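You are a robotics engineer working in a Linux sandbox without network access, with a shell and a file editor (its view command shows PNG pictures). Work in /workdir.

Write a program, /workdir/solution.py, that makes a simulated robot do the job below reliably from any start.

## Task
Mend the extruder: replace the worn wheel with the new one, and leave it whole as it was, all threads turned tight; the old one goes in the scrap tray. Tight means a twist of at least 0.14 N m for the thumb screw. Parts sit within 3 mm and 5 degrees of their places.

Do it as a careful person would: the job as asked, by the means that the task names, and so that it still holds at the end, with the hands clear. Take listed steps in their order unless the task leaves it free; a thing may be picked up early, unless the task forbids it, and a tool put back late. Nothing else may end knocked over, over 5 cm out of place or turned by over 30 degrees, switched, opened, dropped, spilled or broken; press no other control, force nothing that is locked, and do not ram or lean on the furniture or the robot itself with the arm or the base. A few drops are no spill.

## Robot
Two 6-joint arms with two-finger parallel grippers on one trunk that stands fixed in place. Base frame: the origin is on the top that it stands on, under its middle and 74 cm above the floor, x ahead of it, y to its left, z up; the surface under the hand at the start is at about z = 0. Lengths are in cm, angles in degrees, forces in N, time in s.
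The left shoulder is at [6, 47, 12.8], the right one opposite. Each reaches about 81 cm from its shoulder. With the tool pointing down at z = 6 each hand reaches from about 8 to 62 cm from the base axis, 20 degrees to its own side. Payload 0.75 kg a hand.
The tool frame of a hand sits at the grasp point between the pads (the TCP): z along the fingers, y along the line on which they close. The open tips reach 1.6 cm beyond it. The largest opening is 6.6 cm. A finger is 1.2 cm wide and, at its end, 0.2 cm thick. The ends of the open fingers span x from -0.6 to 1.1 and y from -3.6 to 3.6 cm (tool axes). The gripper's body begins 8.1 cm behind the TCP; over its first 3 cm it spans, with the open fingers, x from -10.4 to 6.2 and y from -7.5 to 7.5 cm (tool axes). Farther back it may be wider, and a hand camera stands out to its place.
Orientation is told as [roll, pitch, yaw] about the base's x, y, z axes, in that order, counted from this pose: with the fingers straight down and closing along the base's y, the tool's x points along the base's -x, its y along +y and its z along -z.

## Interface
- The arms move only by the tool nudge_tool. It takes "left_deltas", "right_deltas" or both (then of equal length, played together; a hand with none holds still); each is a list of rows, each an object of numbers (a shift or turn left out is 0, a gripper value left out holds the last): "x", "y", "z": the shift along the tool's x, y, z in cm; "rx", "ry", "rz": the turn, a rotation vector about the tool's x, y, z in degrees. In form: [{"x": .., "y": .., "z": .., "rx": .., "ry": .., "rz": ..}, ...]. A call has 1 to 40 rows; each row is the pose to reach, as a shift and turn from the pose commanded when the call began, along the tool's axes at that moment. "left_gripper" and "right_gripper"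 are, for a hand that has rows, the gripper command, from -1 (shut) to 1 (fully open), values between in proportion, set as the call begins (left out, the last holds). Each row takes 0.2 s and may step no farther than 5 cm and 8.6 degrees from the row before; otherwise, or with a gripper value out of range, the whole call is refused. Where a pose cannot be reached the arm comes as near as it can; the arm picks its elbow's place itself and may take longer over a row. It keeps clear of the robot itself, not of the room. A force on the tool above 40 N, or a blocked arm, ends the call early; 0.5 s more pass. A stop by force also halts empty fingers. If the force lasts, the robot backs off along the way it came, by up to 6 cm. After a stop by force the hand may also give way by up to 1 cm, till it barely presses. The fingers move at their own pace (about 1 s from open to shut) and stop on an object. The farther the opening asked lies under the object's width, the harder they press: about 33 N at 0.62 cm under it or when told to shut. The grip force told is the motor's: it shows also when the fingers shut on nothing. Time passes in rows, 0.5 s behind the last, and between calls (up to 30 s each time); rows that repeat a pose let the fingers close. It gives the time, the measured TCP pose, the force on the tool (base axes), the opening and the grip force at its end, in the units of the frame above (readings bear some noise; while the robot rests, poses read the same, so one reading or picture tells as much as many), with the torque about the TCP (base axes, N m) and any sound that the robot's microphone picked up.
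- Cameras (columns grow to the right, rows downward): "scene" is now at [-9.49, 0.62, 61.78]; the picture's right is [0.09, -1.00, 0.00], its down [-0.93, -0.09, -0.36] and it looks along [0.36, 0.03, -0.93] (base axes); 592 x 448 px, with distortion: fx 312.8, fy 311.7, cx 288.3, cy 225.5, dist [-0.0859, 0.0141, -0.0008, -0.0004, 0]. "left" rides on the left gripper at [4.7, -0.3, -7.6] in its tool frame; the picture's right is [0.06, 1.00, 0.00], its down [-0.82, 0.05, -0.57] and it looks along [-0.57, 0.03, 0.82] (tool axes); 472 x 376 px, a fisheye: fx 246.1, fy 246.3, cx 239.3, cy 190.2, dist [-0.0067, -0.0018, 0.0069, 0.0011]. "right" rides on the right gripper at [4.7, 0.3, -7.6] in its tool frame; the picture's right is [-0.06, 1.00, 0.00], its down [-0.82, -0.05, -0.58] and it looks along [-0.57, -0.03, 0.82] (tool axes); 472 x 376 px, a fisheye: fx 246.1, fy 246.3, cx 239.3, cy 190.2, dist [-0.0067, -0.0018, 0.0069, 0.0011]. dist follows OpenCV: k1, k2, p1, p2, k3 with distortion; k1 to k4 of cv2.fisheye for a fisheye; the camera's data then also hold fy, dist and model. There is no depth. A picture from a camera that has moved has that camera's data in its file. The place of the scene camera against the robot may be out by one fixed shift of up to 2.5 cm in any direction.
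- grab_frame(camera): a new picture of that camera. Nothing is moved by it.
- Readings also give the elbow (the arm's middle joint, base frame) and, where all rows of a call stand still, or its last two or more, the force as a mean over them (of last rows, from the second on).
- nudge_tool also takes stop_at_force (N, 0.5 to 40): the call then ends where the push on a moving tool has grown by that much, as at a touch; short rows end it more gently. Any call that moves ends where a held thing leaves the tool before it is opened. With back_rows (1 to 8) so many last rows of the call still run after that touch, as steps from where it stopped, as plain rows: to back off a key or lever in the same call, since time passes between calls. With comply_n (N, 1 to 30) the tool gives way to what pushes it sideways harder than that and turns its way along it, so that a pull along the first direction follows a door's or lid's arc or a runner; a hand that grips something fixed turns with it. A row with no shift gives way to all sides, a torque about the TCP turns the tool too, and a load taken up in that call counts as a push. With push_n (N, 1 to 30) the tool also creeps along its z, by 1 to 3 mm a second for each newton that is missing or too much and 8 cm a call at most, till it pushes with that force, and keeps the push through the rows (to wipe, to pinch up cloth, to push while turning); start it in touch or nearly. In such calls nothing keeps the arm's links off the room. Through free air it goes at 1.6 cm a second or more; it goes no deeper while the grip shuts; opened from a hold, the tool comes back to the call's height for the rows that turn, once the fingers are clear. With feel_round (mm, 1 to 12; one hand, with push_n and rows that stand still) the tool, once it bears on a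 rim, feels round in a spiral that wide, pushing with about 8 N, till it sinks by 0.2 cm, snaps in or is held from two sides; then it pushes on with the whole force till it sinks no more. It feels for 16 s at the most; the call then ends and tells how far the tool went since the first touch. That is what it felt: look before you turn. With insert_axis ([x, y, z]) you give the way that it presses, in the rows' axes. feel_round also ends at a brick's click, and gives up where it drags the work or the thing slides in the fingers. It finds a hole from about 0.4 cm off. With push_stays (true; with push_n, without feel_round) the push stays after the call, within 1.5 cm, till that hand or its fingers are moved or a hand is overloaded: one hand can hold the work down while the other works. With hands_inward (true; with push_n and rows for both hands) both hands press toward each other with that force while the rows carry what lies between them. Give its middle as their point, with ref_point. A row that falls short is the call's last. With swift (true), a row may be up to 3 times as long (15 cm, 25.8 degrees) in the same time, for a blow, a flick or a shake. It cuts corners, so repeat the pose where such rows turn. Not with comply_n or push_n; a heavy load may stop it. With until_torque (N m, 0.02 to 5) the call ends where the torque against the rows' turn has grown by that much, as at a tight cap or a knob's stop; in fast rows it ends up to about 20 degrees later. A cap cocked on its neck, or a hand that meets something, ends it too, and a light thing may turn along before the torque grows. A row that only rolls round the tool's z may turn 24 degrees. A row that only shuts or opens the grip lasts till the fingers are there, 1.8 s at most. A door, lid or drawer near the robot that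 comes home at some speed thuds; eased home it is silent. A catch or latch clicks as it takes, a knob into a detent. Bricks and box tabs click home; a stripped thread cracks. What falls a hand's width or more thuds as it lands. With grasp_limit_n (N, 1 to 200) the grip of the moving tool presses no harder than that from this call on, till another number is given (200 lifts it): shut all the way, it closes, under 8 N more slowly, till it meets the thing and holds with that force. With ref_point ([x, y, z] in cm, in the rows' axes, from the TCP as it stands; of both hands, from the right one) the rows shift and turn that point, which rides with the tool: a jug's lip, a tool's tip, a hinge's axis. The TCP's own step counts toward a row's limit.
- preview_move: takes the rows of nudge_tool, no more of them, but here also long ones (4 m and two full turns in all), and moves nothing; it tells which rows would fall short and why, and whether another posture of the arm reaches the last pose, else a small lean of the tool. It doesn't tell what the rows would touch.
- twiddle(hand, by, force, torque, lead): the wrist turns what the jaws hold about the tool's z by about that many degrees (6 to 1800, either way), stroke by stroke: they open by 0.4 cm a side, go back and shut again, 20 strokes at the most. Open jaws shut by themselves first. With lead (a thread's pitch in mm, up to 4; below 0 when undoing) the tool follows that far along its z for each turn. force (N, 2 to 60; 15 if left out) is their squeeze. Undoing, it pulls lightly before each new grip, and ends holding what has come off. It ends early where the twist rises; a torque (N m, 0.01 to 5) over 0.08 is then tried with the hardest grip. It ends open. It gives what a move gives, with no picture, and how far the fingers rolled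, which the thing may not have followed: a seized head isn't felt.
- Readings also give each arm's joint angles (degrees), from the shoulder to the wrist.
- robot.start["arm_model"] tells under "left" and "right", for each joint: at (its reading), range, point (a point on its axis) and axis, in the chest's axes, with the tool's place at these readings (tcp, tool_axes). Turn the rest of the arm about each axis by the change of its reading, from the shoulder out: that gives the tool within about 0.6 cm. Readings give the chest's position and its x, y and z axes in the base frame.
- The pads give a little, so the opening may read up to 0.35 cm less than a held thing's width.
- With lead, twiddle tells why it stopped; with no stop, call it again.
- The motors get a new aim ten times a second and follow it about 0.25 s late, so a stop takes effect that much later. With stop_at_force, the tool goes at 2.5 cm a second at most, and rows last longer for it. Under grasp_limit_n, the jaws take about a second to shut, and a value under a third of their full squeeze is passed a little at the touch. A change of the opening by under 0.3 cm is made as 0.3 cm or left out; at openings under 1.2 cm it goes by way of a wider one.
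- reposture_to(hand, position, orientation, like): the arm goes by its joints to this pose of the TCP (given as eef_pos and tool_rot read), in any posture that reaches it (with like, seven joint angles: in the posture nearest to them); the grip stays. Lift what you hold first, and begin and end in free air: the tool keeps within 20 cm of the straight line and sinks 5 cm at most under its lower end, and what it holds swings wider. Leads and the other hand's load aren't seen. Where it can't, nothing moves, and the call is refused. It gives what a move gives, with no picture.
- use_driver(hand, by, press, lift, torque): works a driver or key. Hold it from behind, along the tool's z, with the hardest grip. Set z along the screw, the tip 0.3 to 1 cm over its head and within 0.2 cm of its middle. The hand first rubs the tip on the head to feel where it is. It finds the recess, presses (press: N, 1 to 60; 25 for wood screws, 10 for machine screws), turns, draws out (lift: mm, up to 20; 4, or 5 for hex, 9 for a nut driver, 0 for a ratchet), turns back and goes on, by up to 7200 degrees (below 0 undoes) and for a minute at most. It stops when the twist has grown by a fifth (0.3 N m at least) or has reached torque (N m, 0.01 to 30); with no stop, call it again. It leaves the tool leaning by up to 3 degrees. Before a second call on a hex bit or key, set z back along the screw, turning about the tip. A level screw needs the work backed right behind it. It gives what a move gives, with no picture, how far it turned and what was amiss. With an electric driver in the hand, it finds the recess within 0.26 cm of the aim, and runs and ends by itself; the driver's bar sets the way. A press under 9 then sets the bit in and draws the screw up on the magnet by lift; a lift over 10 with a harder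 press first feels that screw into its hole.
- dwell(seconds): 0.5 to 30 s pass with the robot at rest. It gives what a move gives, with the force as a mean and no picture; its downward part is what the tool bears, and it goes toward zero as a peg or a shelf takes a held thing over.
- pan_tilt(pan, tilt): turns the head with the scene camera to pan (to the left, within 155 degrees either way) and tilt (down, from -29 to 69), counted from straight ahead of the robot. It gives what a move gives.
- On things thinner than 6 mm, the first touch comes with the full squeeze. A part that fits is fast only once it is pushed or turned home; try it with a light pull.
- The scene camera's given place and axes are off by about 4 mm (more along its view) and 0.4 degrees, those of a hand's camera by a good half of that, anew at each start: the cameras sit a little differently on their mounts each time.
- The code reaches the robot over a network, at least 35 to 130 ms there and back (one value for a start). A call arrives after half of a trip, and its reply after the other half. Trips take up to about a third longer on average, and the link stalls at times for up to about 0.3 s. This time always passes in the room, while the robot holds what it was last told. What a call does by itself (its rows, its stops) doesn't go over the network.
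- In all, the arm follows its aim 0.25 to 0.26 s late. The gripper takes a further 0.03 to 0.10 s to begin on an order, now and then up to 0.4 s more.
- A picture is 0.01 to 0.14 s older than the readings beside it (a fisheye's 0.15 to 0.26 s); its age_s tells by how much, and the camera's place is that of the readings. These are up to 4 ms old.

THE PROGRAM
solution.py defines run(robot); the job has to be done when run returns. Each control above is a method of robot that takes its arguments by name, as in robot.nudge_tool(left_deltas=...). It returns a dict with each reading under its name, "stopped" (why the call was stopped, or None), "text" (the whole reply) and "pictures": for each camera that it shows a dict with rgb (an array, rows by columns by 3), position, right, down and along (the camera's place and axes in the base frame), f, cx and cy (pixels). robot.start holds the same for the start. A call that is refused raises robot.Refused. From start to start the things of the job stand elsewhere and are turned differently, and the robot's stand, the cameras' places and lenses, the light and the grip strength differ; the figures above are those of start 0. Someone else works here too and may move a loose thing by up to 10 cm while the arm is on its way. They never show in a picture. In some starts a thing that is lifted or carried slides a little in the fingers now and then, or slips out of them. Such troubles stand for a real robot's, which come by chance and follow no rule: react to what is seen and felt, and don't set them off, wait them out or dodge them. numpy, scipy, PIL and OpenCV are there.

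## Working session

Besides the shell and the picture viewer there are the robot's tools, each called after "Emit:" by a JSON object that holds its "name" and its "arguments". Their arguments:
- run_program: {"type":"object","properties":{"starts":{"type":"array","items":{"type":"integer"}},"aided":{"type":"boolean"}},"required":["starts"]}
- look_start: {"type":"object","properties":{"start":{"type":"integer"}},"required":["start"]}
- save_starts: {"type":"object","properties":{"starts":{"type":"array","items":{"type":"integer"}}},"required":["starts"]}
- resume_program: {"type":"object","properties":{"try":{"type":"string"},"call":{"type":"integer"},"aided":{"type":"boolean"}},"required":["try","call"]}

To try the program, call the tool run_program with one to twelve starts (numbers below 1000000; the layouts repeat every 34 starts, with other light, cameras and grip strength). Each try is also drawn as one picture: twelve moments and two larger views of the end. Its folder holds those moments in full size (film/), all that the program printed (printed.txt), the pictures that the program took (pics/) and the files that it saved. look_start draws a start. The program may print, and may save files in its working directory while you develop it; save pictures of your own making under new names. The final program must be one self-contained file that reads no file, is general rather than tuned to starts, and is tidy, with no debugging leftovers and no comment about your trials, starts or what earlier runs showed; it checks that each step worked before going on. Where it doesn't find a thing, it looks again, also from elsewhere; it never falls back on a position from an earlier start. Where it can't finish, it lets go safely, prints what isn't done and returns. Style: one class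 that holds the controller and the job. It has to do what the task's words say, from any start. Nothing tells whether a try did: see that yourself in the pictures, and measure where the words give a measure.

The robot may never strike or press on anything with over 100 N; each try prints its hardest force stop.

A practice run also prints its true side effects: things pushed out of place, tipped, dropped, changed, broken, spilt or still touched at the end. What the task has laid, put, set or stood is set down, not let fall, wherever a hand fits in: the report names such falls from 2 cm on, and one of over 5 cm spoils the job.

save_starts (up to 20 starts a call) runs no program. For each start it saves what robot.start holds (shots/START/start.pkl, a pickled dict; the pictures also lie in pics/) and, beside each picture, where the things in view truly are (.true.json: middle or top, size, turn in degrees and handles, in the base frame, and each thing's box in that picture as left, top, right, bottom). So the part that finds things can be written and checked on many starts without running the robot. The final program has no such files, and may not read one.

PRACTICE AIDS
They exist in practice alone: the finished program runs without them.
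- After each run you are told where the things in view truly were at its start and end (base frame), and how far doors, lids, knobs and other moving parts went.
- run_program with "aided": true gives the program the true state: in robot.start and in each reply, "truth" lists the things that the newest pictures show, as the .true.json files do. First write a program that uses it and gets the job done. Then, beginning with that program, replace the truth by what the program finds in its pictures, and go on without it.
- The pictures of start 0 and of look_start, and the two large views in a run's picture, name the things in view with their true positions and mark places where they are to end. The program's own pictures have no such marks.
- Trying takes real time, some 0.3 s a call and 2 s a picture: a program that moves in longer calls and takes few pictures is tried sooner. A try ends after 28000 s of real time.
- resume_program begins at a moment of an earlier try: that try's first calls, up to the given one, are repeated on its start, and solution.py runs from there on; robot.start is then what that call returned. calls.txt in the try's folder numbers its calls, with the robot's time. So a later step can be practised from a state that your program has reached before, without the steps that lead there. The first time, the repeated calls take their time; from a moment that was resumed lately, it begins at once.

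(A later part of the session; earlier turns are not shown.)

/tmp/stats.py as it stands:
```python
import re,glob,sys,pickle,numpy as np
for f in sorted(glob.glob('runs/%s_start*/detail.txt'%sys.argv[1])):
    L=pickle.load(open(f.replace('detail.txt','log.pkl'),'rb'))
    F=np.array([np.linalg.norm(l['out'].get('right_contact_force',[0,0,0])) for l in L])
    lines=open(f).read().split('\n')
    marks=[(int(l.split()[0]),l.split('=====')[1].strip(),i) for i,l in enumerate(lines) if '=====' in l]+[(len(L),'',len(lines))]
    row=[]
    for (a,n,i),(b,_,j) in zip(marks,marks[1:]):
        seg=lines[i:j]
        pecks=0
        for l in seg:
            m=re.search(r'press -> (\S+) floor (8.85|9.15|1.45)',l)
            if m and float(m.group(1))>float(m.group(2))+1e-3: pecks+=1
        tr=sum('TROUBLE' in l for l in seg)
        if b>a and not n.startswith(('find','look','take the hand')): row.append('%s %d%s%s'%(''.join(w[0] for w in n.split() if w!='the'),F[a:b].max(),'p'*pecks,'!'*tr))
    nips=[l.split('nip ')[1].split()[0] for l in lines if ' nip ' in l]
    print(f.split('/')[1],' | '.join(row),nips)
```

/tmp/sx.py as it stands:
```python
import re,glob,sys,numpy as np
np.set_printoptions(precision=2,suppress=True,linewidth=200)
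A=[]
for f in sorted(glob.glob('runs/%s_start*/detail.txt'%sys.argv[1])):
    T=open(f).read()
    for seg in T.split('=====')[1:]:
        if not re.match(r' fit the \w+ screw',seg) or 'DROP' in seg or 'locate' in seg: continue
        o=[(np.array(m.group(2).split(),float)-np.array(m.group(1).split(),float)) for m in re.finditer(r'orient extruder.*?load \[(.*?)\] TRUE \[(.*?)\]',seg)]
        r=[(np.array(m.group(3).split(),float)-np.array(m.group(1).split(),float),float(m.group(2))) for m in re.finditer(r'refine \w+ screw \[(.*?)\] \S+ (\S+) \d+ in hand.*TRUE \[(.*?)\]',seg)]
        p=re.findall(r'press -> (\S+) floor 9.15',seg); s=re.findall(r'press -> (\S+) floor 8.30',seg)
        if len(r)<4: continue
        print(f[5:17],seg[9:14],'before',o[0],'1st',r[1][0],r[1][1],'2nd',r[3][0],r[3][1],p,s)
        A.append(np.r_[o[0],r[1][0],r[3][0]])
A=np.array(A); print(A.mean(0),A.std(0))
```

```bash
cd /workdir; cat dev/part_job.py | sed -n 470,911p
```

```text
        low = inv(self.aim) @ self.aim_for(raised(goal, -0.8))
        return "every row is in reach" in self.robot.preview_move(right_deltas=self.rows(above + [low]))["text"]

    def choose(self, options, opening, *without):
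        """Of options (cost, tool poses, result), the result of the cheapest whose poses have room and are in reach."""
        queue = sorted((cost + 3 * sum(map(self.strain, goals)), False, k) for k, (cost, goals, _) in enumerate(options))
        hand, previews = hand_points(opening), 0
        while queue and previews < 60:
            cost, weighed, k = heapq.heappop(queue)
            _, goals, result = options[k]
            if weighed:
                previews += 1
                if all(map(self.in_reach, goals)):
                    return result
            elif (crowding := max(self.crowding(goal, hand, *without) for goal in goals)) <= 1.5:
                heapq.heappush(queue, (cost + 20 * crowding, True, k))
        raise RuntimeError("the hand has no way there")

    def free_place(self, part):
        """A pose for the held part on a bare piece of the top, as upright as the hand can put it."""
        options = []
        for tilt in {*part.tilts, *np.negative(part.tilts)}:
            if tilt_of(resting(part, tilt) @ inv(self.in_hand) @ DOWN) > 55:
                continue
            again = level(0, 180 * (tilt < 0)) @ hold_on_top(part, abs(tilt), PICK_LEAN)
            for yaw in range(-180, 180, 45 if part.tilt else 90):
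                frame = level(0, yaw_of(self.extruder.frame) + yaw) @ resting(part, tilt)
                outline = carry(frame, np.insert(footprint(part.model[0], 1.0)[0], 2, 0.3, axis=1))
                for x, y in np.mgrid[2:28:2, -34:6:2].reshape(2, -1).T:
                    place = pose((x, y, 0)) @ frame
                    crowding = max(3.5 - self.clearance(outline + (x, y, 0), part).min(), 0)
                    cost = abs(tilt) / 2 + abs(yaw) / 15 + np.linalg.norm((x, y) - self.extruder.frame[:2, 3]) / 2
                    options.append((cost + 20 * crowding, [place @ inv(self.in_hand)] + [place @ again] * bool(tilt), place))
        return self.choose(options, part.opening, part)

    # ------------------------------------------------------------ handling

    def close_on(self, part):
        self.play([np.eye(4)] * 2, 0)
        if not self.holds(part):
            part.lost = True
            self.grip(part.opening)
            raise RuntimeError(f"the fingers missed the {part.name}")
        self.held, self.in_hand = part, squared(part, inv(self.tool()) @ part.frame)

    def let_go(self):
        """Opens the hand, easing its push on the part as it does."""
        part, self.held = self.held, None
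        part.frame = place_in(part.socket) if part.socket else self.load()
        self.steer(raised(self.aim, np.clip(self.force()[2] / 100, 0, 0.3)), opening=part.opening)

    def draw_off(self):
        """Lifts the held part straight up out of its socket."""
        part = self.held
        for _ in range(10):
            if self.load()[2, 3] > part.socket.mouth + 0.7:
                part.last_socket, part.socket = part.socket, None
                return
            axis = place_in(part.socket, self.load()[2, 3] + 0.8)
            self.step(level(axis[:3, 3], yaw_of(self.load())) @ inv(self.in_hand))
            if self.force()[2] < -16:
                break
        self.step(raised(self.tool(), -0.3))
        self.let_go()
        raise RuntimeError(f"the {part.name} does not come off")

    def take_off(self, part):
        socket = part.socket
        self.over(place_in(socket) @ hold(part), opening=part.opening)
        self.orient(socket.host)
        self.go(place_in(socket, socket.mouth + 1.4) @ hold(part))
        self.orient(socket.host)
        self.settle(raised(part.frame @ hold(part), 1.2), 0.12)
        self.settle(part.frame @ hold(part))
        self.close_on(part)
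        self.draw_off()

    def approach(self, part):
        """Brings the open hand high over a part on the top. Gives the hold that it is to take."""
        if part.tilt % 180 == 0 and part is not self.bridge:
            stances = [(part.tilt, yaw) for yaw in range(0, 360, 15)]
        else:
            stances = [(part.tilt, 0), (-part.tilt if part in self.screws else part.tilt, 180)]
        options = []
        for tilt, yaw in stances:
            under = ground(part) @ level(0, yaw)
            for lean in (PICK_LEAN, 20, 0, -20) if tilt else (0, 15, -15, 30, -30):
                frame, grasp = under @ resting(part, tilt), hold_on_top(part, tilt, lean)
                options.append((abs(wrap(yaw_of(under))) / 30 + abs(lean - tilt) / 2, [frame @ grasp], (frame, tilt, grasp)))
        part.frame, part.tilt, grasp = self.choose(options, part.opening + 0.6, part)
        self.over(part.frame @ grasp, opening=part.opening + 0.6)
        if not self.sight(self.look(), part, 3):
            part.lost = True
            raise RuntimeError(f"the {part.name} is not where it was")
        return grasp

    def take_up(self, part):
        grasp = self.approach(part)
        self.go(raised(part.frame @ grasp, 4.5))
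        self.follow(part, 24)
        self.settle(raised(part.frame @ grasp, 2.2), 0.15)
        self.follow(part)
        self.feel_top(part, grasp)
        self.settle(part.frame @ grasp)
        self.follow(part, 8)
        self.settle(part.frame @ grasp, 0.1)
        self.close_on(part)
        if part.tilt % 180 == 0:
            found = self.refine(self.look(), part, (0.3, 0.3, 0, 0, 0, 2 * (part is self.bridge)), 8, ground(part))
            self.in_hand = squared(part, inv(self.tool()) @ found.frame)

    def feel_top(self, part, grasp):
        """Touches the top beside a part, or the gear's disc, which tells how far the part is from the camera."""
        self.settle(raised(part.frame @ grasp, 1.3), 0.15)
        if self.press(lambda z: raised(part.frame @ grasp, z), -2.0 - part.height) <= -2.0 - part.height:
            raise RuntimeError("the fingers do not meet the top")
        disc = GEAR[0].top * (part is self.gear)
        part.frame = raised(part.frame, tip_height(self.tool()) - disc - ground(part)[2, 3])
        self.step(part.frame @ grasp)
        self.follow(part)

    def fetch(self, part, lean=35):
        """Gets a part into the hand, leaning no more than this against its axis."""
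        for _ in range(5):
            if self.held is not part:
                (self.take_off if part.socket else self.take_up)(part)
            if tilt_of(DOWN @ self.in_hand) < lean:
                return
            self.set_down(self.free_place(part))
            if not self.study(part):
                self.locate(part)
        raise RuntimeError(f"the {part.name} does not come upright")

    def set_down(self, place):
        part, goal = self.held, place @ inv(self.in_hand)
        self.over(goal)
        self.go(raised(goal, 2.6))
        self.settle(raised(goal, 1.4), 0.2)
        if abs(self.press(lambda z: raised(goal, z), -1.3)) > 1.25:
            for item in self.things[1:]:
                item.lost = item is not part and item.socket is None and item.frame is not None
            raise RuntimeError(f"the place for the {part.name} is not bare")
        self.let_go()
        part.frame, part.tilt = place, 0

    def turn_for(self, part, socket):
        """How to turn the held part over a socket.

        The arm creeps outward when it presses. A screw goes in with the pads in line with the arm, so as not to tip in them.
        """
        options = []
        for turn in range(-180, 180, 10 if part in self.screws else 180):
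            goal = place_in(socket, socket.mouth) @ level(0, turn) @ inv(self.in_hand)
            askew = abs(wrap(yaw_of(goal) + 90 - self.bearing(goal), 180)) * (part in self.screws)
            options.append((askew + abs(wrap(yaw_of(goal) - yaw_of(socket.host.frame) - 90)) / 10, [goal], turn))
        return self.choose(options, part.opening, *self.things)

    def thread(self, part, socket):
        """Pecks the held part into a socket's mouth. Gives the way down, which yields to a push from the side."""
        self.rise()
        turn, offset = level(0, self.turn_for(part, socket)), np.zeros(2)

        def goal_at(height):
            give = GIVE * self.force() * (1, 1, 0) * (part.socket is socket)
            return pose(give) @ place_in(socket, height) @ turn @ pose((*offset, 0)) @ inv(self.in_hand)

        self.over(goal_at(socket.mouth))
        self.watch_load(self.orient(socket.host))
        self.go(goal_at(socket.mouth + 1.6))
        part.last_socket = socket
        for offset in PECKS:
            self.settle(goal_at(socket.mouth + 0.9), 0.15, 2)
            self.watch_load(self.orient(socket.host))
            self.settle(goal_at(socket.mouth + 0.8), 0.06)
            early = self.press(goal_at, socket.mouth - 0.35) - socket.mouth
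            if early <= -0.35:
                offset, part.socket = (inv(place_in(socket) @ turn) @ self.load())[:2, 3], socket
                return goal_at
            if early > 0.08 and self.force()[2] > 5:
                self.in_hand = self.in_hand @ pose(-early * UP)
            self.step(goal_at(socket.mouth + 1.1))
        self.set_down(self.free_place(part))
        part.lost = True
        raise RuntimeError(f"the {part.name} does not go into its place")

    def watch_load(self, view):
        """Measures how the held part sits in the fingers; it may have slid down in them."""
        part = self.held
        if tilt_of(DOWN @ self.in_hand) > 15:
            return
        slid = self.refine(view, part, (0, 0, 0.6, 0, 0, 0), 20, model=WHEEL_IN_HAND if part is self.wheel else None)
        if 0.32 < part.frame[2, 3] - slid.frame[2, 3] < 1.3 and slid.share > 0.35:
            part.frame = slid.frame
        if part is not self.wheel:
            spread = (0.1, 0.15, 0.15, 2, 1, 1) if part is self.bridge else (0, 0.15, 0.12, 0, 0, 0)
            found = self.refine(view, part, spread, 8)
            part.frame = found.frame if found.count > 10 else part.frame
        self.in_hand = squared(part, inv(self.tool()) @ part.frame)

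    def mesh(self, goal_at):
        """Lets the gear down, turning it on a little each time its teeth land on the pinion's."""
        floor = self.gear.home.seat + 0.3
        for _ in range(14):
            height = self.press(goal_at, floor, 7)
            if height <= floor:
                return
            self.in_hand = self.in_hand @ level(0, -2.5)
            self.step(goal_at(height + 0.2))

    def put(self, part, socket):
        """Takes a part from where it is and lets it down in a socket."""
        self.fetch(part)
        goal_at = self.thread(part, socket)
        if part is self.gear:
            self.mesh(goal_at)
        if self.press(goal_at, socket.seat - 0.3, 10) > socket.seat + 0.3:
            raise RuntimeError(f"the {part.name} does not go down to its seat")
        self.let_go()
        part.tilt = part.turned = 0

    # ------------------------------------------------------------ thumb screws

    def reach_screw(self, screw):
        goal = place_in(screw.home, SCREW_GRIP) @ level(0, 90) @ DOWN
        self.over(goal, opening=screw.opening)
        self.orient(self.extruder)
        self.go(raised(goal, 2.0))
        self.settle(raised(goal, 0.5), 0.15)
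        self.orient(self.extruder)
        self.settle(goal, 0.06)
        return goal[:3, 3]

    def stay_above(self, height):
        """Lifts the hand if it has sunk so far that its fingertips could catch on the bridge."""
        for _ in range(3):
            if self.tool()[2, 3] < height - 0.2:
                self.step(raised(self.tool(), height - self.tool()[2, 3]))

    def pinch(self, screw, centre, wrist, about=0.0):
        """Rolls the open hand to a wrist angle and shuts it on the screw's head."""
        self.stay_above(centre[2])
        self.roll(wrist - self.wrist())
        self.settle(level(centre, yaw_of(self.tool())) @ DOWN @ pose((-about, 0, 0)), 0.08, 4)
        self.stay_above(centre[2])
        self.play([np.eye(4)] * 2, 0)
        if not self.holds(screw):
            screw.lost = self.width() < screw.width
            self.grip(screw.opening)
            raise RuntimeError(f"the fingers missed the head of the {screw.name}")

    def undo(self, screw):
        centre = self.reach_screw(screw)
        for k in range(6):
            self.pinch(screw, centre + 0.05 * k * UP, WRIST)
            self.roll(-2 * WRIST, -0.07)
            self.grip(screw.opening)
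        screw.turned = 0
        self.stay_above(centre[2] + 0.2)
        self.roll(-self.wrist())

    def turn_in(self, screw, centre):
        """One stroke of the wrist, bit by bit. Gives False as soon as the screw resists."""
        self.pinch(screw, centre, -WRIST)
        free = True
        while free and self.wrist() < WRIST - 20:
            self.roll(32, 0.01)
            screw.turned += 32
            free = self.now["right_torque"][2] < 0.13 and np.linalg.norm(self.force()[:2]) < 14
        self.grip(screw.opening)
        return free

    def nip(self, screw, centre):
        """Turns a seated screw on till the pads slip on its head. Gives the twist."""
        self.pinch(screw, centre, -25, 0.15)
        twists = []
        while len(twists) < 12 and np.linalg.norm(self.force()[:2]) < 20:
            self.roll(4, about=0.15)
            twists.append(self.now["right_torque"][2])
        self.grip(screw.opening)
        return np.convolve(twists + [0, 0, 0], np.ones(3) / 3, "valid").max()

    # ------------------------------------------------------------ the job

    def find_extruder(self):
        """Finds the extruder from the head, then from the hand; the hand's finding sets the frame."""
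        self.rise(34)
        self.park_left()
        self.park()
        self.calibrate()
        self.head_shift, self.error = np.zeros(3), np.zeros(6)
        for pan in (0, -25, 25):
            view = self.look_from_head(pan)
            rough = spot(view, WHOLE[:3])
            if rough.score > 0.2:
                break
        else:
            raise RuntimeError("the extruder is not to be seen")
        for _ in range(2):
            start = inv(view.camera) @ rough.frame
            rough.frame = view.camera @ fit(view, WHOLE, start, start, (1, 1, 1, 0, 0, 4), 6).frame
        yaw = yaw_of(rough.frame)
        self.go(level((*rough.frame[:2, 3], 19), yaw + 90) @ DOWN, 4.6)
        view = self.look()
        near = spot(view, WHOLE[:3], np.linalg.norm(GRID - rough.frame[:2, 3], axis=2) < 8)
        if near.score < 0.1:
            raise RuntimeError("the hand does not see the extruder")
        found = SimpleNamespace(frame=inv(view.camera) @ level(near.frame[:3, 3], yaw + wrap(yaw_of(near.frame) - yaw, 180)))
        for _ in range(3):
            found = fit(view, WHOLE, found.frame, found.frame, (1, 1, 1, 4, 4, 4), 12)
        if found.share < 0.6:
            raise RuntimeError("the extruder's outline is not clear")
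        seen = view.camera @ found.frame

        def upright(x):
            return level((*(seen[:2, 3] + x), 0), yaw)

        def errors(x):
            return np.linalg.solve(self.jacobian(), gap(upright(x) @ inv(seen) @ self.read(), self.read()))

        slopes = np.stack([errors(e) - errors(np.zeros(2)) for e in np.eye(2)], 1)
        best = np.linalg.lstsq(slopes, -errors(np.zeros(2)), rcond=None)[0]
        self.extruder.frame, self.error = upright(best), errors(best)
        self.head_shift = self.extruder.frame[:3, 3] - rough.frame[:3, 3]
        for part in (self.bridge, self.gear, self.worn, *self.screws):
            part.socket = part.home
        self.take_stock()

    def survey(self):
        """Maps the loose things and all else that stands on the top."""
        self.park()
        view = self.look_from_head()
        self.room = np.full(GRID.shape[:2], np.inf)
        for item in (self.tray, self.block):
            if not self.sight(view, item):
                self.locate(item)
        strange = (from_above(view, view.maps["green"], 0) < 0.3) & (self.in_sight(view, 1.5) > 0.5)
        strange = cv2.morphologyEx(np.uint8(strange), cv2.MORPH_OPEN, np.ones((13, 13)))
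        self.room = cv2.distanceTransform(1 - strange, cv2.DIST_L2, 5) * CELL
        if not self.sight(view, self.wheel):
            self.locate(self.wheel)

    def take_out(self, screw):
        if screw.turned and screw.socket:
            self.undo(screw)
        if screw.socket or self.held is screw:
            self.put(screw, screw.stand)

    def set_aside(self, part):
        if part.socket or self.held is part:
            self.fetch(part)
            self.set_down(self.free_place(part))

    def tray_place(self):
        """A pose for the held worn wheel on the tray's floor; the hand goes over it to see that the tray is there."""
        options = []
        for x, y in np.mgrid[-1:2, -1:2].reshape(2, -1).T * (1.2, 2.2):
            for yaw, lean in np.mgrid[-45:46:45, 0:46:15].reshape(2, -1).T:
                turned = level(carry(self.tray.frame, (x, y, 0)), yaw) @ hold(self.worn, -lean) @ self.in_hand
                place = raised(turned, 0.4 - lowest(self.worn, turned))
                options.append((np.hypot(x, y) / 2 + abs(yaw) / 20 + lean / 4, [place @ inv(self.in_hand)], place))
        place = self.choose(options, self.worn.opening, self.tray, self.worn)
        self.over(place @ inv(self.in_hand))
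        found = self.refine(self.look(), self.tray, (1, 1, 0, 0, 0, 4), 24)
        if found.share < 0.4 or found.count < 40:
            self.tray.lost = True
            raise RuntimeError("the tray is not where it was")
        place, self.tray.frame = found.frame @ inv(self.tray.frame) @ place, found.frame
        return place

    def scrap(self):
        if not self.scrapped:
            self.fetch(self.worn, 181)
            self.rise()
            self.set_down(self.tray_place())
            self.rise(9)
            if not self.in_tray():
                self.worn.lost = True
                raise RuntimeError("the worn wheel is not seen in the tray")

    def tighten(self, screw):
        if screw.socket is not screw.home:
            self.put(screw, screw.home)
        centre = self.reach_screw(screw)
        while screw.turned < 2600:
            height = max(0.25 - screw.turned / 6000, 0)
            if not self.turn_in(screw, centre + height * UP) and self.nip(screw, centre) > 0.22:
                break
        if not 900 < screw.turned < 2600:
            self.undo(screw)
            self.take_off(screw)
            raise RuntimeError(f"the {screw.name} does not take its thread")

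    def recover(self):
        """Gets the hand up and its bearings back, and finds what has been lost."""
        part = self.held
        if part and not self.holds(part):
            part.frame, part.lost, self.held = None, True, None
        if not self.held:
            self.grip(self.width() + 0.8)
        elif part.socket:
            self.draw_off()
        self.rise()
        if self.room is not None:
            self.over(self.extruder.frame @ hold(self.bridge))
            self.orient(self.extruder)
        for item in self.things:
            if item.lost:
                self.locate(item)

    def withdraw(self):
        """Sets down what the hand still holds and takes it away."""
        if self.held:
            self.set_down(self.free_place(self.held))
        self.park()

    def attempt(self, name, action, *arguments):
        for tries in range(6):
            try:
                if tries:
                    self.recover()
                action(*arguments)
                return True
            except (RuntimeError, self.robot.Refused) as trouble:
                print(f"{name}: {trouble}")
        return False

    def mend(self):
        steps = [("find the extruder", self.find_extruder), ("look over the top", self.survey),
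                 *((f"take out the {screw.name}", self.take_out, screw) for screw in self.screws),
                 *((f"take off the {part.name}", self.set_aside, part) for part in (self.bridge, self.gear)),
                 ("put the worn wheel in the tray", self.scrap),
                 *((f"fit the {part.name}", self.put, part, part.home)
                   for part in (self.wheel, self.gear, self.bridge, *self.screws)),
                 *((f"tighten the {screw.name}", self.tighten, screw) for screw in self.screws)]
        while steps and self.attempt(*steps[0]):
            steps.pop(0)
        self.attempt("take the hand away", self.withdraw)
        print("Not done: " + ", ".join(step[0] for step in steps) if steps else "The extruder is mended.")


def run(robot):
    Mender(robot).mend()
```

```bash
cd /workdir; python3 /tmp/stats.py 040; python3 /tmp/sx.py 040
```

```text
040_start108 tors 14 | tols 19pppppp | tob 22 | tog 8 | pwwit 9 | fnw 16 | fg 13p | fb 15pp | frs 15 | fls 13 | trs 11 | tls 10 ['0.32', '0.27']
040_start109 tors 11p | tols 13 | tob 8 | tog 8 | pwwit 11 | fnw 13 | fg 15 | fb 15p | frs 14 | fls 14ppppp!!! | trs 11 | tls 13 ['0.28', '0.29']
040_start110 tors 15 | tols 17 | tob 15 | tog 13 | pwwit 10 | fnw 11 | fg 16 | fb 14 | frs 16 | fls 10 | trs 17 | tls 15 ['0.05', '0.27', '0.03', '0.29']
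040_start111 tors 14 | tols 17 | tob 8 | tog 19 | pwwit 8 | fnw 16 | fg 14 | fb 16 | frs 16 | fls 14 | trs 7 | tls 15 ['0.30', '0.05', '0.28']
040_start112 tors 21p | tols 20 | tob 16 | tog 9 | pwwit 7 | fnw 13p | fg 17p | fb 16pp | frs 14 | fls 14 | trs 17 | tls 12 ['0.04', '0.32', '0.31']
040_start113 tors 18 | tols 13 | tob 8 | tog 9 | pwwit 7 | fnw 16p | fg 18 | fb 16 | frs 10 | fls 14 | trs 13 | tls 10 ['0.30', '0.28']
040_start114 tors 14pppppppppp! | tols 14p | tob 21 | tog 11 | pwwit 9 | fnw 16p | fg 15 | fb 16 | frs 24!! | fls 15 | trs 10 | tls 15 ['0.30', '0.04', '0.28']
040_start115 tors 19p | tols 13pp | tob 18 | tog 6! | pwwit 7 | fnw 19 | fg 16 | fb 15! | frs 13p | fls 12 | trs 8 | tls 10 ['0.28', '0.30']
040_start116 tors 13 | tols 18 | tob 15 | tog 8 | pwwit 6 | fnw 11! | fg 14 | fb 21 | frs 15 | fls 16 | trs 16 | tls 13 ['0.12', '0.28', '0.30']
040_start118 tors 17 | tols 20 | tob 13 | tog 11 | pwwit 7 | fnw 18! | fg 21 | fb 18 | frs 15 | fls 11 | trs 9 | tls 12 ['0.31', '0.29']
040_start108 right before [-0.04  0.01  0.16] 1st [0.   0.   0.17] 0.74 2nd [0.05 0.08 0.18] 0.56 ['9.05'] ['8.48']
040_start108 left  before [-0.01  0.06 -0.04] 1st [-0.03  0.06 -0.03] 0.55 2nd [-0.04 -0.01 -0.14] 0.73 ['8.90'] ['8.68']
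040_start109 right before [0.06 0.07 0.06] 1st [0.03 0.08 0.11] 0.61 2nd [0.03 0.08 0.17] 0.61 ['8.91'] ['8.48']
040_start109 left  before [-0.07  0.02 -0.36] 1st [-0.16  0.03 -0.34] 0.24 2nd [-0.13  0.   -0.37] 0.21 ['8.95', '9.05', '9.09', '9.30', '9.36', '10.24', '9.46', '9.51', '9.06'] ['8.94', '9.03', '9.09', '8.65']
040_start110 right before [-0.02  0.07  0.  ] 1st [-0.03  0.07  0.05] 0.67 2nd [0.   0.06 0.13] 0.7 ['9.11'] ['8.50']
040_start110 left  before [-0.07  0.08  0.07] 1st [-0.1   0.08  0.08] 0.16 2nd [-0.05  0.02 -0.02] 0.16 ['8.93'] ['8.61']
040_start111 right before [0.   0.   0.06] 1st [ 0.05 -0.01 -0.03] 0.63 2nd [ 0.   -0.01 -0.06] 0.79 ['8.91'] ['8.67']
040_start111 left  before [-0.1   0.09  0.15] 1st [-0.02  0.08  0.12] 0.21 2nd [ 0.06 -0.02  0.06] 0.15 ['8.66'] ['8.54']
040_start112 right before [0.09 0.05 0.17] 1st [0.09 0.05 0.11] 0.48 2nd [0.03 0.05 0.1 ] 0.73 ['9.13'] ['8.56']
040_start112 left  before [-0.03 -0.02 -0.06] 1st [-0.06 -0.01 -0.05] 0.7 2nd [-0.06  0.    0.01] 0.64 ['9.15'] ['8.60']
040_start113 right before [-0.06  0.06  0.11] 1st [0.02 0.05 0.06] 0.75 2nd [-0.01  0.04 -0.01] 0.84 ['8.63'] ['8.61']
040_start113 left  before [-0.11  0.13  0.04] 1st [-0.17  0.15  0.06] 0.16 2nd [-0.01  0.02 -0.03] 0.23 ['9.04'] ['8.60']
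040_start114 right before [-0.19  0.02 -0.13] 1st [-0.04 -0.39 -1.25] 0.53 2nd [-0.1  -0.36 -1.38] 0.46 ['8.87'] ['8.87']
040_start114 left  before [0.02 0.02 0.07] 1st [0.04 0.02 0.06] 0.73 2nd [-0.04  0.03  0.  ] 0.76 ['9.09'] ['8.63']
040_start115 right before [-0.09  0.06  0.04] 1st [-0.03  0.04  0.01] 0.73 2nd [0.05 0.09 0.03] 0.79 ['9.38', '8.90'] ['8.60']
040_start115 left  before [-0.09  0.08  0.  ] 1st [-0.12  0.08  0.01] 0.21 2nd [-0.05  0.04 -0.03] 0.18 ['9.11'] ['8.61']
040_start116 right before [ 0.06 -0.02 -0.44] 1st [-0.05  0.   -0.34] 0.42 2nd [-0.11 -0.01 -0.25] 0.58 ['9.10'] ['8.86']
040_start116 left  before [-0.2   0.06 -0.03] 1st [-0.18  0.06 -0.04] 0.29 2nd [-0.13 -0.04  0.02] 0.19 ['8.91'] ['8.62']
040_start118 right before [-0.1  0.   0. ] 1st [-0.05 -0.01 -0.01] 0.76 2nd [0.01 0.03 0.07] 0.79 ['9.14'] ['8.56']
040_start118 left  before [ 0.    0.01 -0.09] 1st [ 0.03  0.01 -0.02] 0.7 2nd [-0.01  0.01 -0.06] 0.76 ['8.98'] ['8.64']
[-0.05  0.04 -0.01 -0.04  0.02 -0.06 -0.03  0.01 -0.08] [0.07 0.04 0.15 0.07 0.1  0.3  0.06 0.09 0.32]
```

```bash
cd /workdir; cat dev/wrap.py; cat /tmp/sx.py; grep -n -v -E "  step|refine" runs/040_start109/detail.txt | sed -n '/fit the left/,$p' | cut -c1-220 | head -120
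```

```text
"""dev wrapper: logs everything"""
import sys,time,pickle,functools,traceback,warnings,json
import numpy as np
np.set_printoptions(precision=2,suppress=True,linewidth=200)
def instrument(M):
    class Dev(M.Mender):
        def call(s,name,**k):
            o=super().call(name,**k)
            s.log.append(dict(name=name,args=k,cmd=s.aim.copy(),error=s.error.copy(),mount=s.mount,extruder=s.extruder.frame,in_hand=s.in_hand,held=s.held and s.held.name,out={a:b for a,b in o.items() if a!='pictures'}))
            if name=='grab_frame':
                s.log[-1].update(pic=dict(o['pictures'][k['camera']]),tool=s.tool(),room=s.room if k['camera']=='scene' else None,head_shift=s.head_shift,frames={t.name:(t.frame,t.tilt) for t in s.things})
            if 'truth' in o and name=='grab_frame': s.tr=o['truth']
            ex=[t for t in o['text'].split('\n') if t and not t.startswith(('left_','left joints','chest','head','right_','t:','stops so far','right joints','taken'))]
            if ex and name!='grab_frame': s.p('TEXT',ex)
            return o
        def p(s,*a):
            with open('detail.txt','a') as f: print('%4d %5.0f'%(len(s.log),s.now['t']),*a,file=f)
        def local(s,T): return np.r_[(M.inv(s.extruder.frame)@T)[:3,3]] if s.extruder.frame is not None else T[:3,3]
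        def truth(s,item):
            name={'gear':'reduction gear','bridge':'extruder bridge','tray':'scrap tray','left screw':'thumb screw','right screw':'thumb screw'}.get(item.name,item.name)
            c=[t for t in getattr(s,'tr',[]) if t['name']==name and 'centre' in t]
            if not c: return ()
            if len(c)>1 and item.frame is None: return ('TRUE',*[(np.array(t['centre'])-(12,-6,0),t['yaw'],t['tilt']) for t in c])
            t=min(c,key=lambda t:np.linalg.norm(np.array(t['centre'])-(12,-6,0)-s.local(item.frame))) if len(c)>1 else c[0]
            return 'TRUE',np.array(t['centre'])-(12,-6,t['size'][2]/2*(t['tilt']<10)),t['yaw'],t['tilt']
        def step(s,goal):
            super().step(goal)
            if s.verbose: s.p('  step',s.local(s.load() if s.held else s.tool()),'miss',M.gap(goal,s.tool())[:3],'F',s.force())
        def press(s,*a,**k):
            s.verbose=True
            try: r=super().press(*a,**k); s.p('press -> %.2f'%r,'floor %.2f'%a[1]); return r
            finally: s.verbose=False
        def draw_off(s):
            s.verbose=True
            try: return super().draw_off()
            finally: s.verbose=False
        def orient(s,host):
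            s.quiet=True
            try: v=super().orient(host)
            except RuntimeError: s.p('orient failed %.2f %d'%(M.last.share,M.last.count)); raise
            finally: s.quiet=False
            loc=lambda T:(M.inv(host.frame)@T)[:3,3]
            s.p('orient',host.name,loc(s.tool()),'err',s.error,'fit %.2f %d'%(M.last.share,M.last.count),*( ('load',loc(s.load()))+s.truth(s.held) if s.held else ()),*(('bridge',)+s.truth(s.bridge) if s.held in s.screws and host is s.extruder else ()),*(('block',s.local(host.frame))+s.truth(host) if host is s.block else ())); return v
        def refine(s,view,part,*a,**k):
            r=super().refine(view,part,*a,**k); h=M.inv(s.tool())@r.frame
            if not s.quiet: s.p('refine',part.name,s.local(r.frame),'%.1f'%M.yaw_of(M.inv(s.extruder.frame)@r.frame@M.inv(M.resting(part,part.tilt))),'%.2f %d'%(r.share,r.count),'in hand',h[:3,3],'was',(M.inv(s.tool())@part.frame)[:3,3],*s.truth(part))
            return r
        def sight(s,view,item,*a):
            r=super().sight(view,item,*a); s.p('sight',item.name,'%.2f'%M.lastspot.score,s.local(M.lastspot.frame) if M.lastspot.frame is not None else None,*s.truth(item)); return r
        def study(s,part):
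            r=super().study(part); s.p('study',part.name,r,part.tilt,s.local(part.frame),*s.truth(part)); return r
        def locate(s,item):
            s.p('locate',item.name); super().locate(item); s.p('located',item.name,item.tilt,None if item.frame is None else s.local(item.frame),'socket' if item.socket else '')
        def in_tray(s):
            r=super().in_tray(); s.p('in tray',r,'%.2f'%M.lastspot.score); return r
        def choose(s,options,opening,*w):
            t=time.process_time(); r=super().choose(options,opening,*w); o=[o for o in options if o[2] is r][0]; g=o[1][0]
            s.p('choose',g[:3,3],'yaw %.0f'%M.yaw_of(g),'axis',g[:3,2],'cost %.1f'%o[0],'crowd %.1f'%s.crowding(g,M.hand_points(opening),*w),'strain %.1f'%s.strain(g),'%d options %.1f s'%(len(options),time.process_time()-t)); return r
        def in_reach(s,g):
            r=super().in_reach(g); s.log.append(dict(name='preview',out={})); return r
        def turn_in(s,*a,**k):
            n=len(s.log); r=super().turn_in(*a,**k); L=[l['out'] for l in s.log[n:] if l['out']['right_grasp_force']>5]
            s.p('stroke',r,a[0].turned,s.local(s.tool()),'T',[o['right_torque'][2] for o in L],'F',[int(np.hypot(*o['right_contact_force'][:2])) for o in L],'w',L[-1]['right_gripper_width']); return r
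        def nip(s,*a):
            n=len(s.log); r=super().nip(*a); L=[l['out'] for l in s.log[n:] if l['out']['right_grasp_force']>5]
            s.p('nip %.2f'%r,[o['right_torque'][2] for o in L],'F',[int(np.hypot(*o['right_contact_force'][:2])) for o in L],s.local(s.tool())); return r
        def close_on(s,part):
            a=s.tool()[:3,3]
            try: super().close_on(part)
            finally: s.p('close',part.name,s.width(),s.now['right_grasp_force'],'moved',s.tool()[:3,3]-a,'F',s.force())
        def let_go(s):
            n=s.held; super().let_go(); s.p('let go',n.name,s.local(n.frame))
        def find_extruder(s):
            super().find_extruder(); s.p('extruder',s.extruder.frame[:3,3],M.yaw_of(s.extruder.frame),'err',s.error,'shift',s.head_shift,'spot %.2f fit %.2f %d'%(M.lastspot.score,M.last.share,M.last.count),'left',s.now['left_eef_pos'])
        def attempt(s,name,action,*a):
            s.p('=====',name); s.stage=name
            pickle.dump({k:v for k,v in s.__dict__.items() if k not in('robot','log','attempt')}|{'now':{k:v for k,v in s.now.items() if k!='pictures'}},open('state_%s.pkl'%name.replace(' ','_'),'wb'))
            def guarded(*a):
                try: action(*a)
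                except (RuntimeError,s.robot.Refused) as e: s.p('TROUBLE',e); raise
            return super().attempt(name,guarded,*a)
    fit,spot=M.fit,M.spot
    def f(*a,**k): M.last=fit(*a,**k); return M.last
    def g(*a,**k): M.lastspot=spot(*a,**k); return M.lastspot
    M.fit,M.spot=f,g
    Dev.verbose=False; Dev.quiet=False
    return Dev
def play(M,robot,state=None,extra=None):
    Dev=instrument(M)
    if extra: Dev=extra(M,Dev)
    if state:
        d=Dev.__new__(Dev); d.__dict__.update(pickle.load(open(state,'rb'))); d.robot=robot
        first=state.split('state_')[-1][:-4].replace('_',' '); old=d.attempt; go=[False]
        def attempt(name,*a):
            go[0]|=name==first
            return old(name,*a) if go[0] else True
        d.attempt=attempt
    else: d=Dev(robot)
    d.log=[]
    try: d.mend()
    finally: pickle.dump(d.log,open('log.pkl','wb'))

def drops(plans):
    """plans: list of lists of (stage, nth long move, fraction); each try claims one"""
    import os
    def extra(M,Dev):
        os.makedirs('/tmp/claims',exist_ok=True)
        for k in range(1000):
            try: os.close(os.open('/tmp/claims/%d'%k,os.O_CREAT|os.O_EXCL)); break
            except FileExistsError: pass
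        plan=list(plans[k%len(plans)]); print('PLAN',plan)
        class Drop(Dev):
            def play(s,path,opening=None):
                if s.held and s.held.socket is None and np.linalg.norm(path[-1][:2,3])>5:
                    for e in plan:
                        if e[0] in s.stage:
                            plan.remove(e); n=max(1,int(round(len(path)*e[1])))
                            super().play(path[:n]); part,s.held=s.held,None
                            s.p('DROP',part.name,s.local(s.load()))
                            super().play([np.eye(4)],part.width+0.8); super().play([np.eye(4)]*2,0); s.held=part
                            raise RuntimeError('injected slip')
                return super().play(path,opening)
        return Drop
    return extra
import re,glob,sys,numpy as np
np.set_printoptions(precision=2,suppress=True,linewidth=200)
A=[]
for f in sorted(glob.glob('runs/%s_start*/detail.txt'%sys.argv[1])):
    T=open(f).read()
    for seg in T.split('=====')[1:]:
        if not re.match(r' fit the \w+ screw',seg) or 'DROP' in seg or 'locate' in seg: continue
        o=[(np.array(m.group(2).split(),float)-np.array(m.group(1).split(),float)) for m in re.finditer(r'orient extruder.*?load \[(.*?)\] TRUE \[(.*?)\]',seg)]
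        r=[(np.array(m.group(3).split(),float)-np.array(m.group(1).split(),float),float(m.group(2))) for m in re.finditer(r'refine \w+ screw \[(.*?)\] \S+ (\S+) \d+ in hand.*TRUE \[(.*?)\]',seg)]
        p=re.findall(r'press -> (\S+) floor 9.15',seg); s=re.findall(r'press -> (\S+) floor 8.30',seg)
        if len(r)<4: continue
        print(f[5:17],seg[9:14],'before',o[0],'1st',r[1][0],r[1][1],'2nd',r[3][0],r[3][1],p,s)
        A.append(np.r_[o[0],r[1][0],r[3][0]])
A=np.array(A); print(A.mean(0),A.std(0))
270: 472   589 ===== fit the left screw
271: 477   597 orient screw block [ 0.78 -1.63 16.29] err [-0.23  0.51 -0.9   0.83 -2.68 -0.54] fit 1.00 141 block [  6.13 -17.8    0.33] TRUE [  6.1 -17.8   0. ] -90.0 0
272: 479   599 orient screw block [-0.09 -1.83  7.23] err [-0.23  0.51 -0.9   0.83 -2.68 -0.54] fit 0.97 119 block [  6.38 -17.87   0.14] TRUE [  6.1 -17.8   0. ] -90.0 0
273: 488   609 close left screw 1.83 32.8 moved [0.01 0.02 0.01] F [-1.64 -2.01  0.37]
276: 492   612 choose [12.25 -0.7  12.65] yaw 170 axis [-0.01  0.   -1.  ] cost 10.0 crowd 0.0 strain 0.0 36 options 0.0 s
277: 496   619 orient extruder [-0.46  4.54 16.61] err [-0.13  0.7  -1.48  0.58 -2.18 -0.37] fit 0.91 129 load [ 0.07  4.48 13.46] TRUE [ 0.   4.5 13.1] 159.0 0 bridge TRUE [0.  0.  8.7] -90.0 0
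280: 499   622 orient extruder [-0.57  4.7  13.44] err [-0.01  0.76 -1.58  0.54 -2.03 -0.47] fit 0.89 108 load [-0.07  4.62 10.29] TRUE [-0.1  4.6  9.9] 159.0 0 bridge TRUE [0.  0.  8.7] -90.0 0
288: 507   630 press -> 8.95 floor 9.15
290: 508   631 press -> 8.94 floor 8.30
291: 508   631 TROUBLE the left screw does not go down to its seat
294: 515   640 orient extruder [ 0.05  0.28 15.5 ] err [ 0.32  0.49 -1.04 -0.18 -2.8  -0.08] fit 0.82 89 load [ 0.09 -0.26 12.35] TRUE [ 0.1 -0.3 12. ] 80.0 1 bridge TRUE [0.  0.  8.7] -90.0 0
295: 516   640 choose [12.25 -0.7  12.65] yaw 170 axis [-0.01  0.   -1.  ] cost 10.0 crowd 0.0 strain 0.0 36 options 0.0 s
296: 520   646 orient extruder [-0.42  4.46 16.49] err [-0.12  0.75 -1.57  0.64 -2.04 -0.29] fit 0.91 129 load [ 0.07  4.38 13.33] TRUE [ 0.   4.5 12.9] 160.0 1 bridge TRUE [0.  0.  8.7] -90.0 0
299: 523   648 orient extruder [-0.53  4.75 13.44] err [-0.04  0.82 -1.68  0.65 -1.94 -0.47] fit 0.92 109 load [-0.01  4.66 10.29] TRUE [0.  4.7 9.9] 160.0 0 bridge TRUE [0.  0.  8.7] -90.0 0
306: 527   652 press -> 9.05 floor 9.15
309: 529   655 press -> 9.03 floor 8.30
310: 529   655 TROUBLE the left screw does not go down to its seat
314: 537   664 orient extruder [ 0.11  0.23 15.55] err [ 0.33  0.31 -0.76 -0.19 -3.    0.01] fit 0.85 93 load [ 0.16 -0.3  12.4 ] TRUE [ 0.1 -0.3 12. ] 80.0 1 bridge TRUE [0.  0.  8.7] -90.0 0
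315: 538   664 choose [12.25 -0.7  12.65] yaw 170 axis [-0.01  0.   -1.  ] cost 10.0 crowd 0.0 strain 0.0 36 options 0.0 s
316: 542   670 orient extruder [-0.4   4.48 16.54] err [-0.12  0.77 -1.6   0.58 -2.01 -0.16] fit 0.92 130 load [ 0.08  4.39 13.38] TRUE [ 0.1  4.5 13. ] 160.0 1 bridge TRUE [0.  0.  8.7] -90.0 0
319: 545   672 orient extruder [-0.55  4.7  13.63] err [-0.1   0.8  -1.72  0.67 -1.92 -0.3 ] fit 0.88 110 load [-0.06  4.63 10.48] TRUE [-0.1  4.7 10. ] 161.0 1 bridge TRUE [0.  0.  8.7] -90.0 0
327: 552   680 press -> 9.09 floor 9.15
329: 553   681 press -> 9.09 floor 8.30
330: 553   681 TROUBLE the left screw does not go down to its seat
333: 560   690 orient extruder [ 0.    0.18 15.51] err [ 0.29  0.34 -0.81 -0.16 -2.94 -0.53] fit 0.90 99 load [ 0.06 -0.36 12.36] TRUE [ 0.  -0.4 12. ] 80.0 1 bridge TRUE [0.  0.  8.7] -91.0 0
334: 561   690 choose [12.25 -0.7  12.65] yaw 170 axis [-0.01  0.   -1.  ] cost 10.0 crowd 0.0 strain 0.0 36 options 0.0 s
335: 565   696 orient extruder [-0.51  4.41 16.45] err [-0.11  0.82 -1.65  0.66 -1.98 -0.78] fit 0.93 131 load [-0.03  4.32 13.29] TRUE [ 0.   4.4 12.6] 158.0 0 bridge TRUE [0.  0.  8.7] -91.0 0
338: 568   698 orient extruder [-0.52  4.83 13.47] err [-0.    0.87 -1.73  0.61 -1.89 -0.88] fit 0.88 105 load [ 0.    4.76 10.32] TRUE [0.1 4.8 9.6] 159.0 0 bridge TRUE [0.  0.  8.7] -91.0 0
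345: 574   705 press -> 9.30 floor 9.15
346: 576   706 orient extruder [-0.4   4.72 13.59] err [-0.06  0.86 -1.75  0.57 -1.91  0.09] fit 0.94 109 load [ 0.09  4.61 10.43] TRUE [0.1 4.6 9.7] 158.0 0 bridge TRUE [0.  0.  8.7] -90.0 0
353: 582   713 press -> 9.36 floor 9.15
354: 586   716 orient extruder [-0.39  4.59 13.57] err [-0.1   0.83 -1.7   0.61 -1.97 -0.27] fit 0.95 108 load [ 0.12  4.52 10.41] TRUE [0.1 4.5 9.7] 159.0 1 bridge TRUE [0.  0.  8.7] -90.0 0
358: 589   720 press -> 10.24 floor 9.15
359: 592   722 orient extruder [-0.62  4.73 14.53] err [-0.09  0.83 -1.72  0.57 -1.99 -0.18] fit 0.93 118 load [-0.11  4.66 10.64] TRUE [-0.1  4.7 10.6] 159.0 0 bridge TRUE [0.  0.  8.7] -90.0 0
367: 599   730 press -> 9.46 floor 9.15
368: 603   733 orient extruder [-0.52  4.99 14.28] err [-0.02  0.89 -1.77  0.59 -1.96 -0.26] fit 0.94 118 load [-0.03  4.91 10.38] TRUE [ 0.   4.9 10.4] 159.0 0 bridge TRUE [0.  0.  8.7] -90.0 0
374: 611   742 press -> 9.51 floor 9.15
375: 614   744 orient extruder [-0.54  4.69 14.4 ] err [-0.06  0.82 -1.7   0.61 -1.99 -0.31] fit 0.94 118 load [-0.05  4.62 10.5 ] TRUE [ 0.   4.6 10.5] 159.0 0 bridge TRUE [0.  0.  8.7] -90.0 0
383: 620   751 press -> 9.06 floor 9.15
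386: 622   753 press -> 8.65 floor 8.30
387: 623   754 let go left screw [0.  4.6 8.6]
388: 623   754 ===== tighten the right screw
389: 628   761 orient extruder [-0.2  -4.45 15.63] err [ 0.4   0.57 -1.08 -0.25 -2.58  0.03] fit 0.99 251
390: 631   763 orient extruder [ 0.1  -4.52 12.35] err [ 0.46  0.65 -1.14 -0.23 -2.51  0.1 ] fit 0.96 216
391: 647   782 stroke True 320 [-0.02 -4.63 11.82] T [0.01, 0.04, 0.02, 0.0, 0.0, 0.01, 0.03, 0.02, 0.04, 0.06, 0.02] F [4, 3, 8, 7, 8, 7, 4, 4, 4, 4, 5] w 1.83
392: 660   798 stroke True 640 [-0.08 -4.69 11.8 ] T [-0.04, 0.04, 0.05, 0.02, 0.03, 0.02, 0.02, 0.0, 0.0, 0.01, -0.01] F [3, 7, 7, 6, 8, 6, 5, 4, 4, 2, 2] w 1.83
393: 673   816 stroke True 960 [-0.03 -4.63 11.8 ] T [-0.04, 0.01, 0.02, 0.05, 0.01, 0.03, 0.02, 0.04, 0.03, 0.0, 0.04] F [5, 5, 6, 10, 9, 7, 5, 7, 6, 3, 5] w 1.83
394: 688   835 stroke True 1280 [-0.02 -4.61 11.65] T [0.0, 0.05, -0.02, 0.01, -0.01, -0.02, 0.03, 0.02, 0.0, 0.03, 0.04] F [4, 6, 1, 2, 1, 2, 2, 4, 5, 5, 5] w 1.83
395: 701   852 stroke False 1472 [-0.02 -4.61 11.6 ] T [-0.04, 0.05, 0.04, 0.06, 0.01, 0.03, 0.18] F [4, 6, 9, 10, 9, 8, 6] w 1.83
396: 716   866 nip 0.28 [0.02, 0.26, 0.24, 0.17, 0.18, 0.26, 0.28, 0.27, 0.28, 0.25, 0.2, 0.19, 0.22] F [4, 2, 1, 2, 2, 2, 1, 3, 1, 0, 0, 2, 0] [ 0.16 -4.32 11.57]
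397: 716   866 ===== tighten the left screw
398: 721   872 orient extruder [ 0.34  4.35 16.44] err [ 0.33  1.01 -1.91 -0.21 -2.01  0.03] fit 0.96 152
399: 725   875 orient extruder [-0.13  4.56 12.03] err [ 0.38  0.68 -1.47 -0.25 -2.39  0.06] fit 0.97 134
400: 747   900 stroke True 320 [-0.05  4.8  11.83] T [0.01, -0.01, 0.01, 0.02, 0.07, 0.05, 0.07, 0.03, -0.03, 0.01, 0.01] F [7, 9, 10, 11, 13, 9, 10, 7, 8, 4, 4] w 1.83
401: 761   919 stroke True 640 [-0.03  4.69 11.78] T [0.02, 0.04, 0.02, 0.03, 0.03, -0.02, 0.04, 0.01, 0.0, 0.03, 0.05] F [7, 3, 3, 5, 7, 3, 6, 6, 6, 6, 7] w 1.83
402: 775   936 stroke True 960 [ 0.04  4.64 11.78] T [-0.02, 0.07, 0.03, 0.01, -0.02, 0.05, 0.02, 0.01, 0.04, 0.01, 0.04] F [2, 4, 4, 7, 6, 3, 1, 4, 0, 1, 1] w 1.83
403: 792   959 stroke True 1280 [-0.04  4.65 11.57] T [-0.02, 0.05, -0.02, 0.03, 0.03, 0.04, 0.01, 0.02, 0.05, 0.01, 0.01] F [7, 8, 9, 8, 10, 8, 7, 8, 7, 7, 7] w 1.83
404: 803   974 stroke False 1472 [ 0.    4.66 11.59] T [0.02, 0.02, 0.03, 0.01, 0.01, 0.04, 0.27] F [6, 7, 7, 1, 3, 3, 3] w 1.83
405: 819   988 nip 0.29 [-0.03, 0.17, 0.27, 0.29, 0.3, 0.29, 0.24, 0.21, 0.18, 0.23, 0.28, 0.3, 0.29] F [3, 3, 2, 4, 3, 4, 3, 3, 0, 0, 0, 1, 0] [ 0.09  4.84 11.61]
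406: 819   988 ===== take the hand away
```

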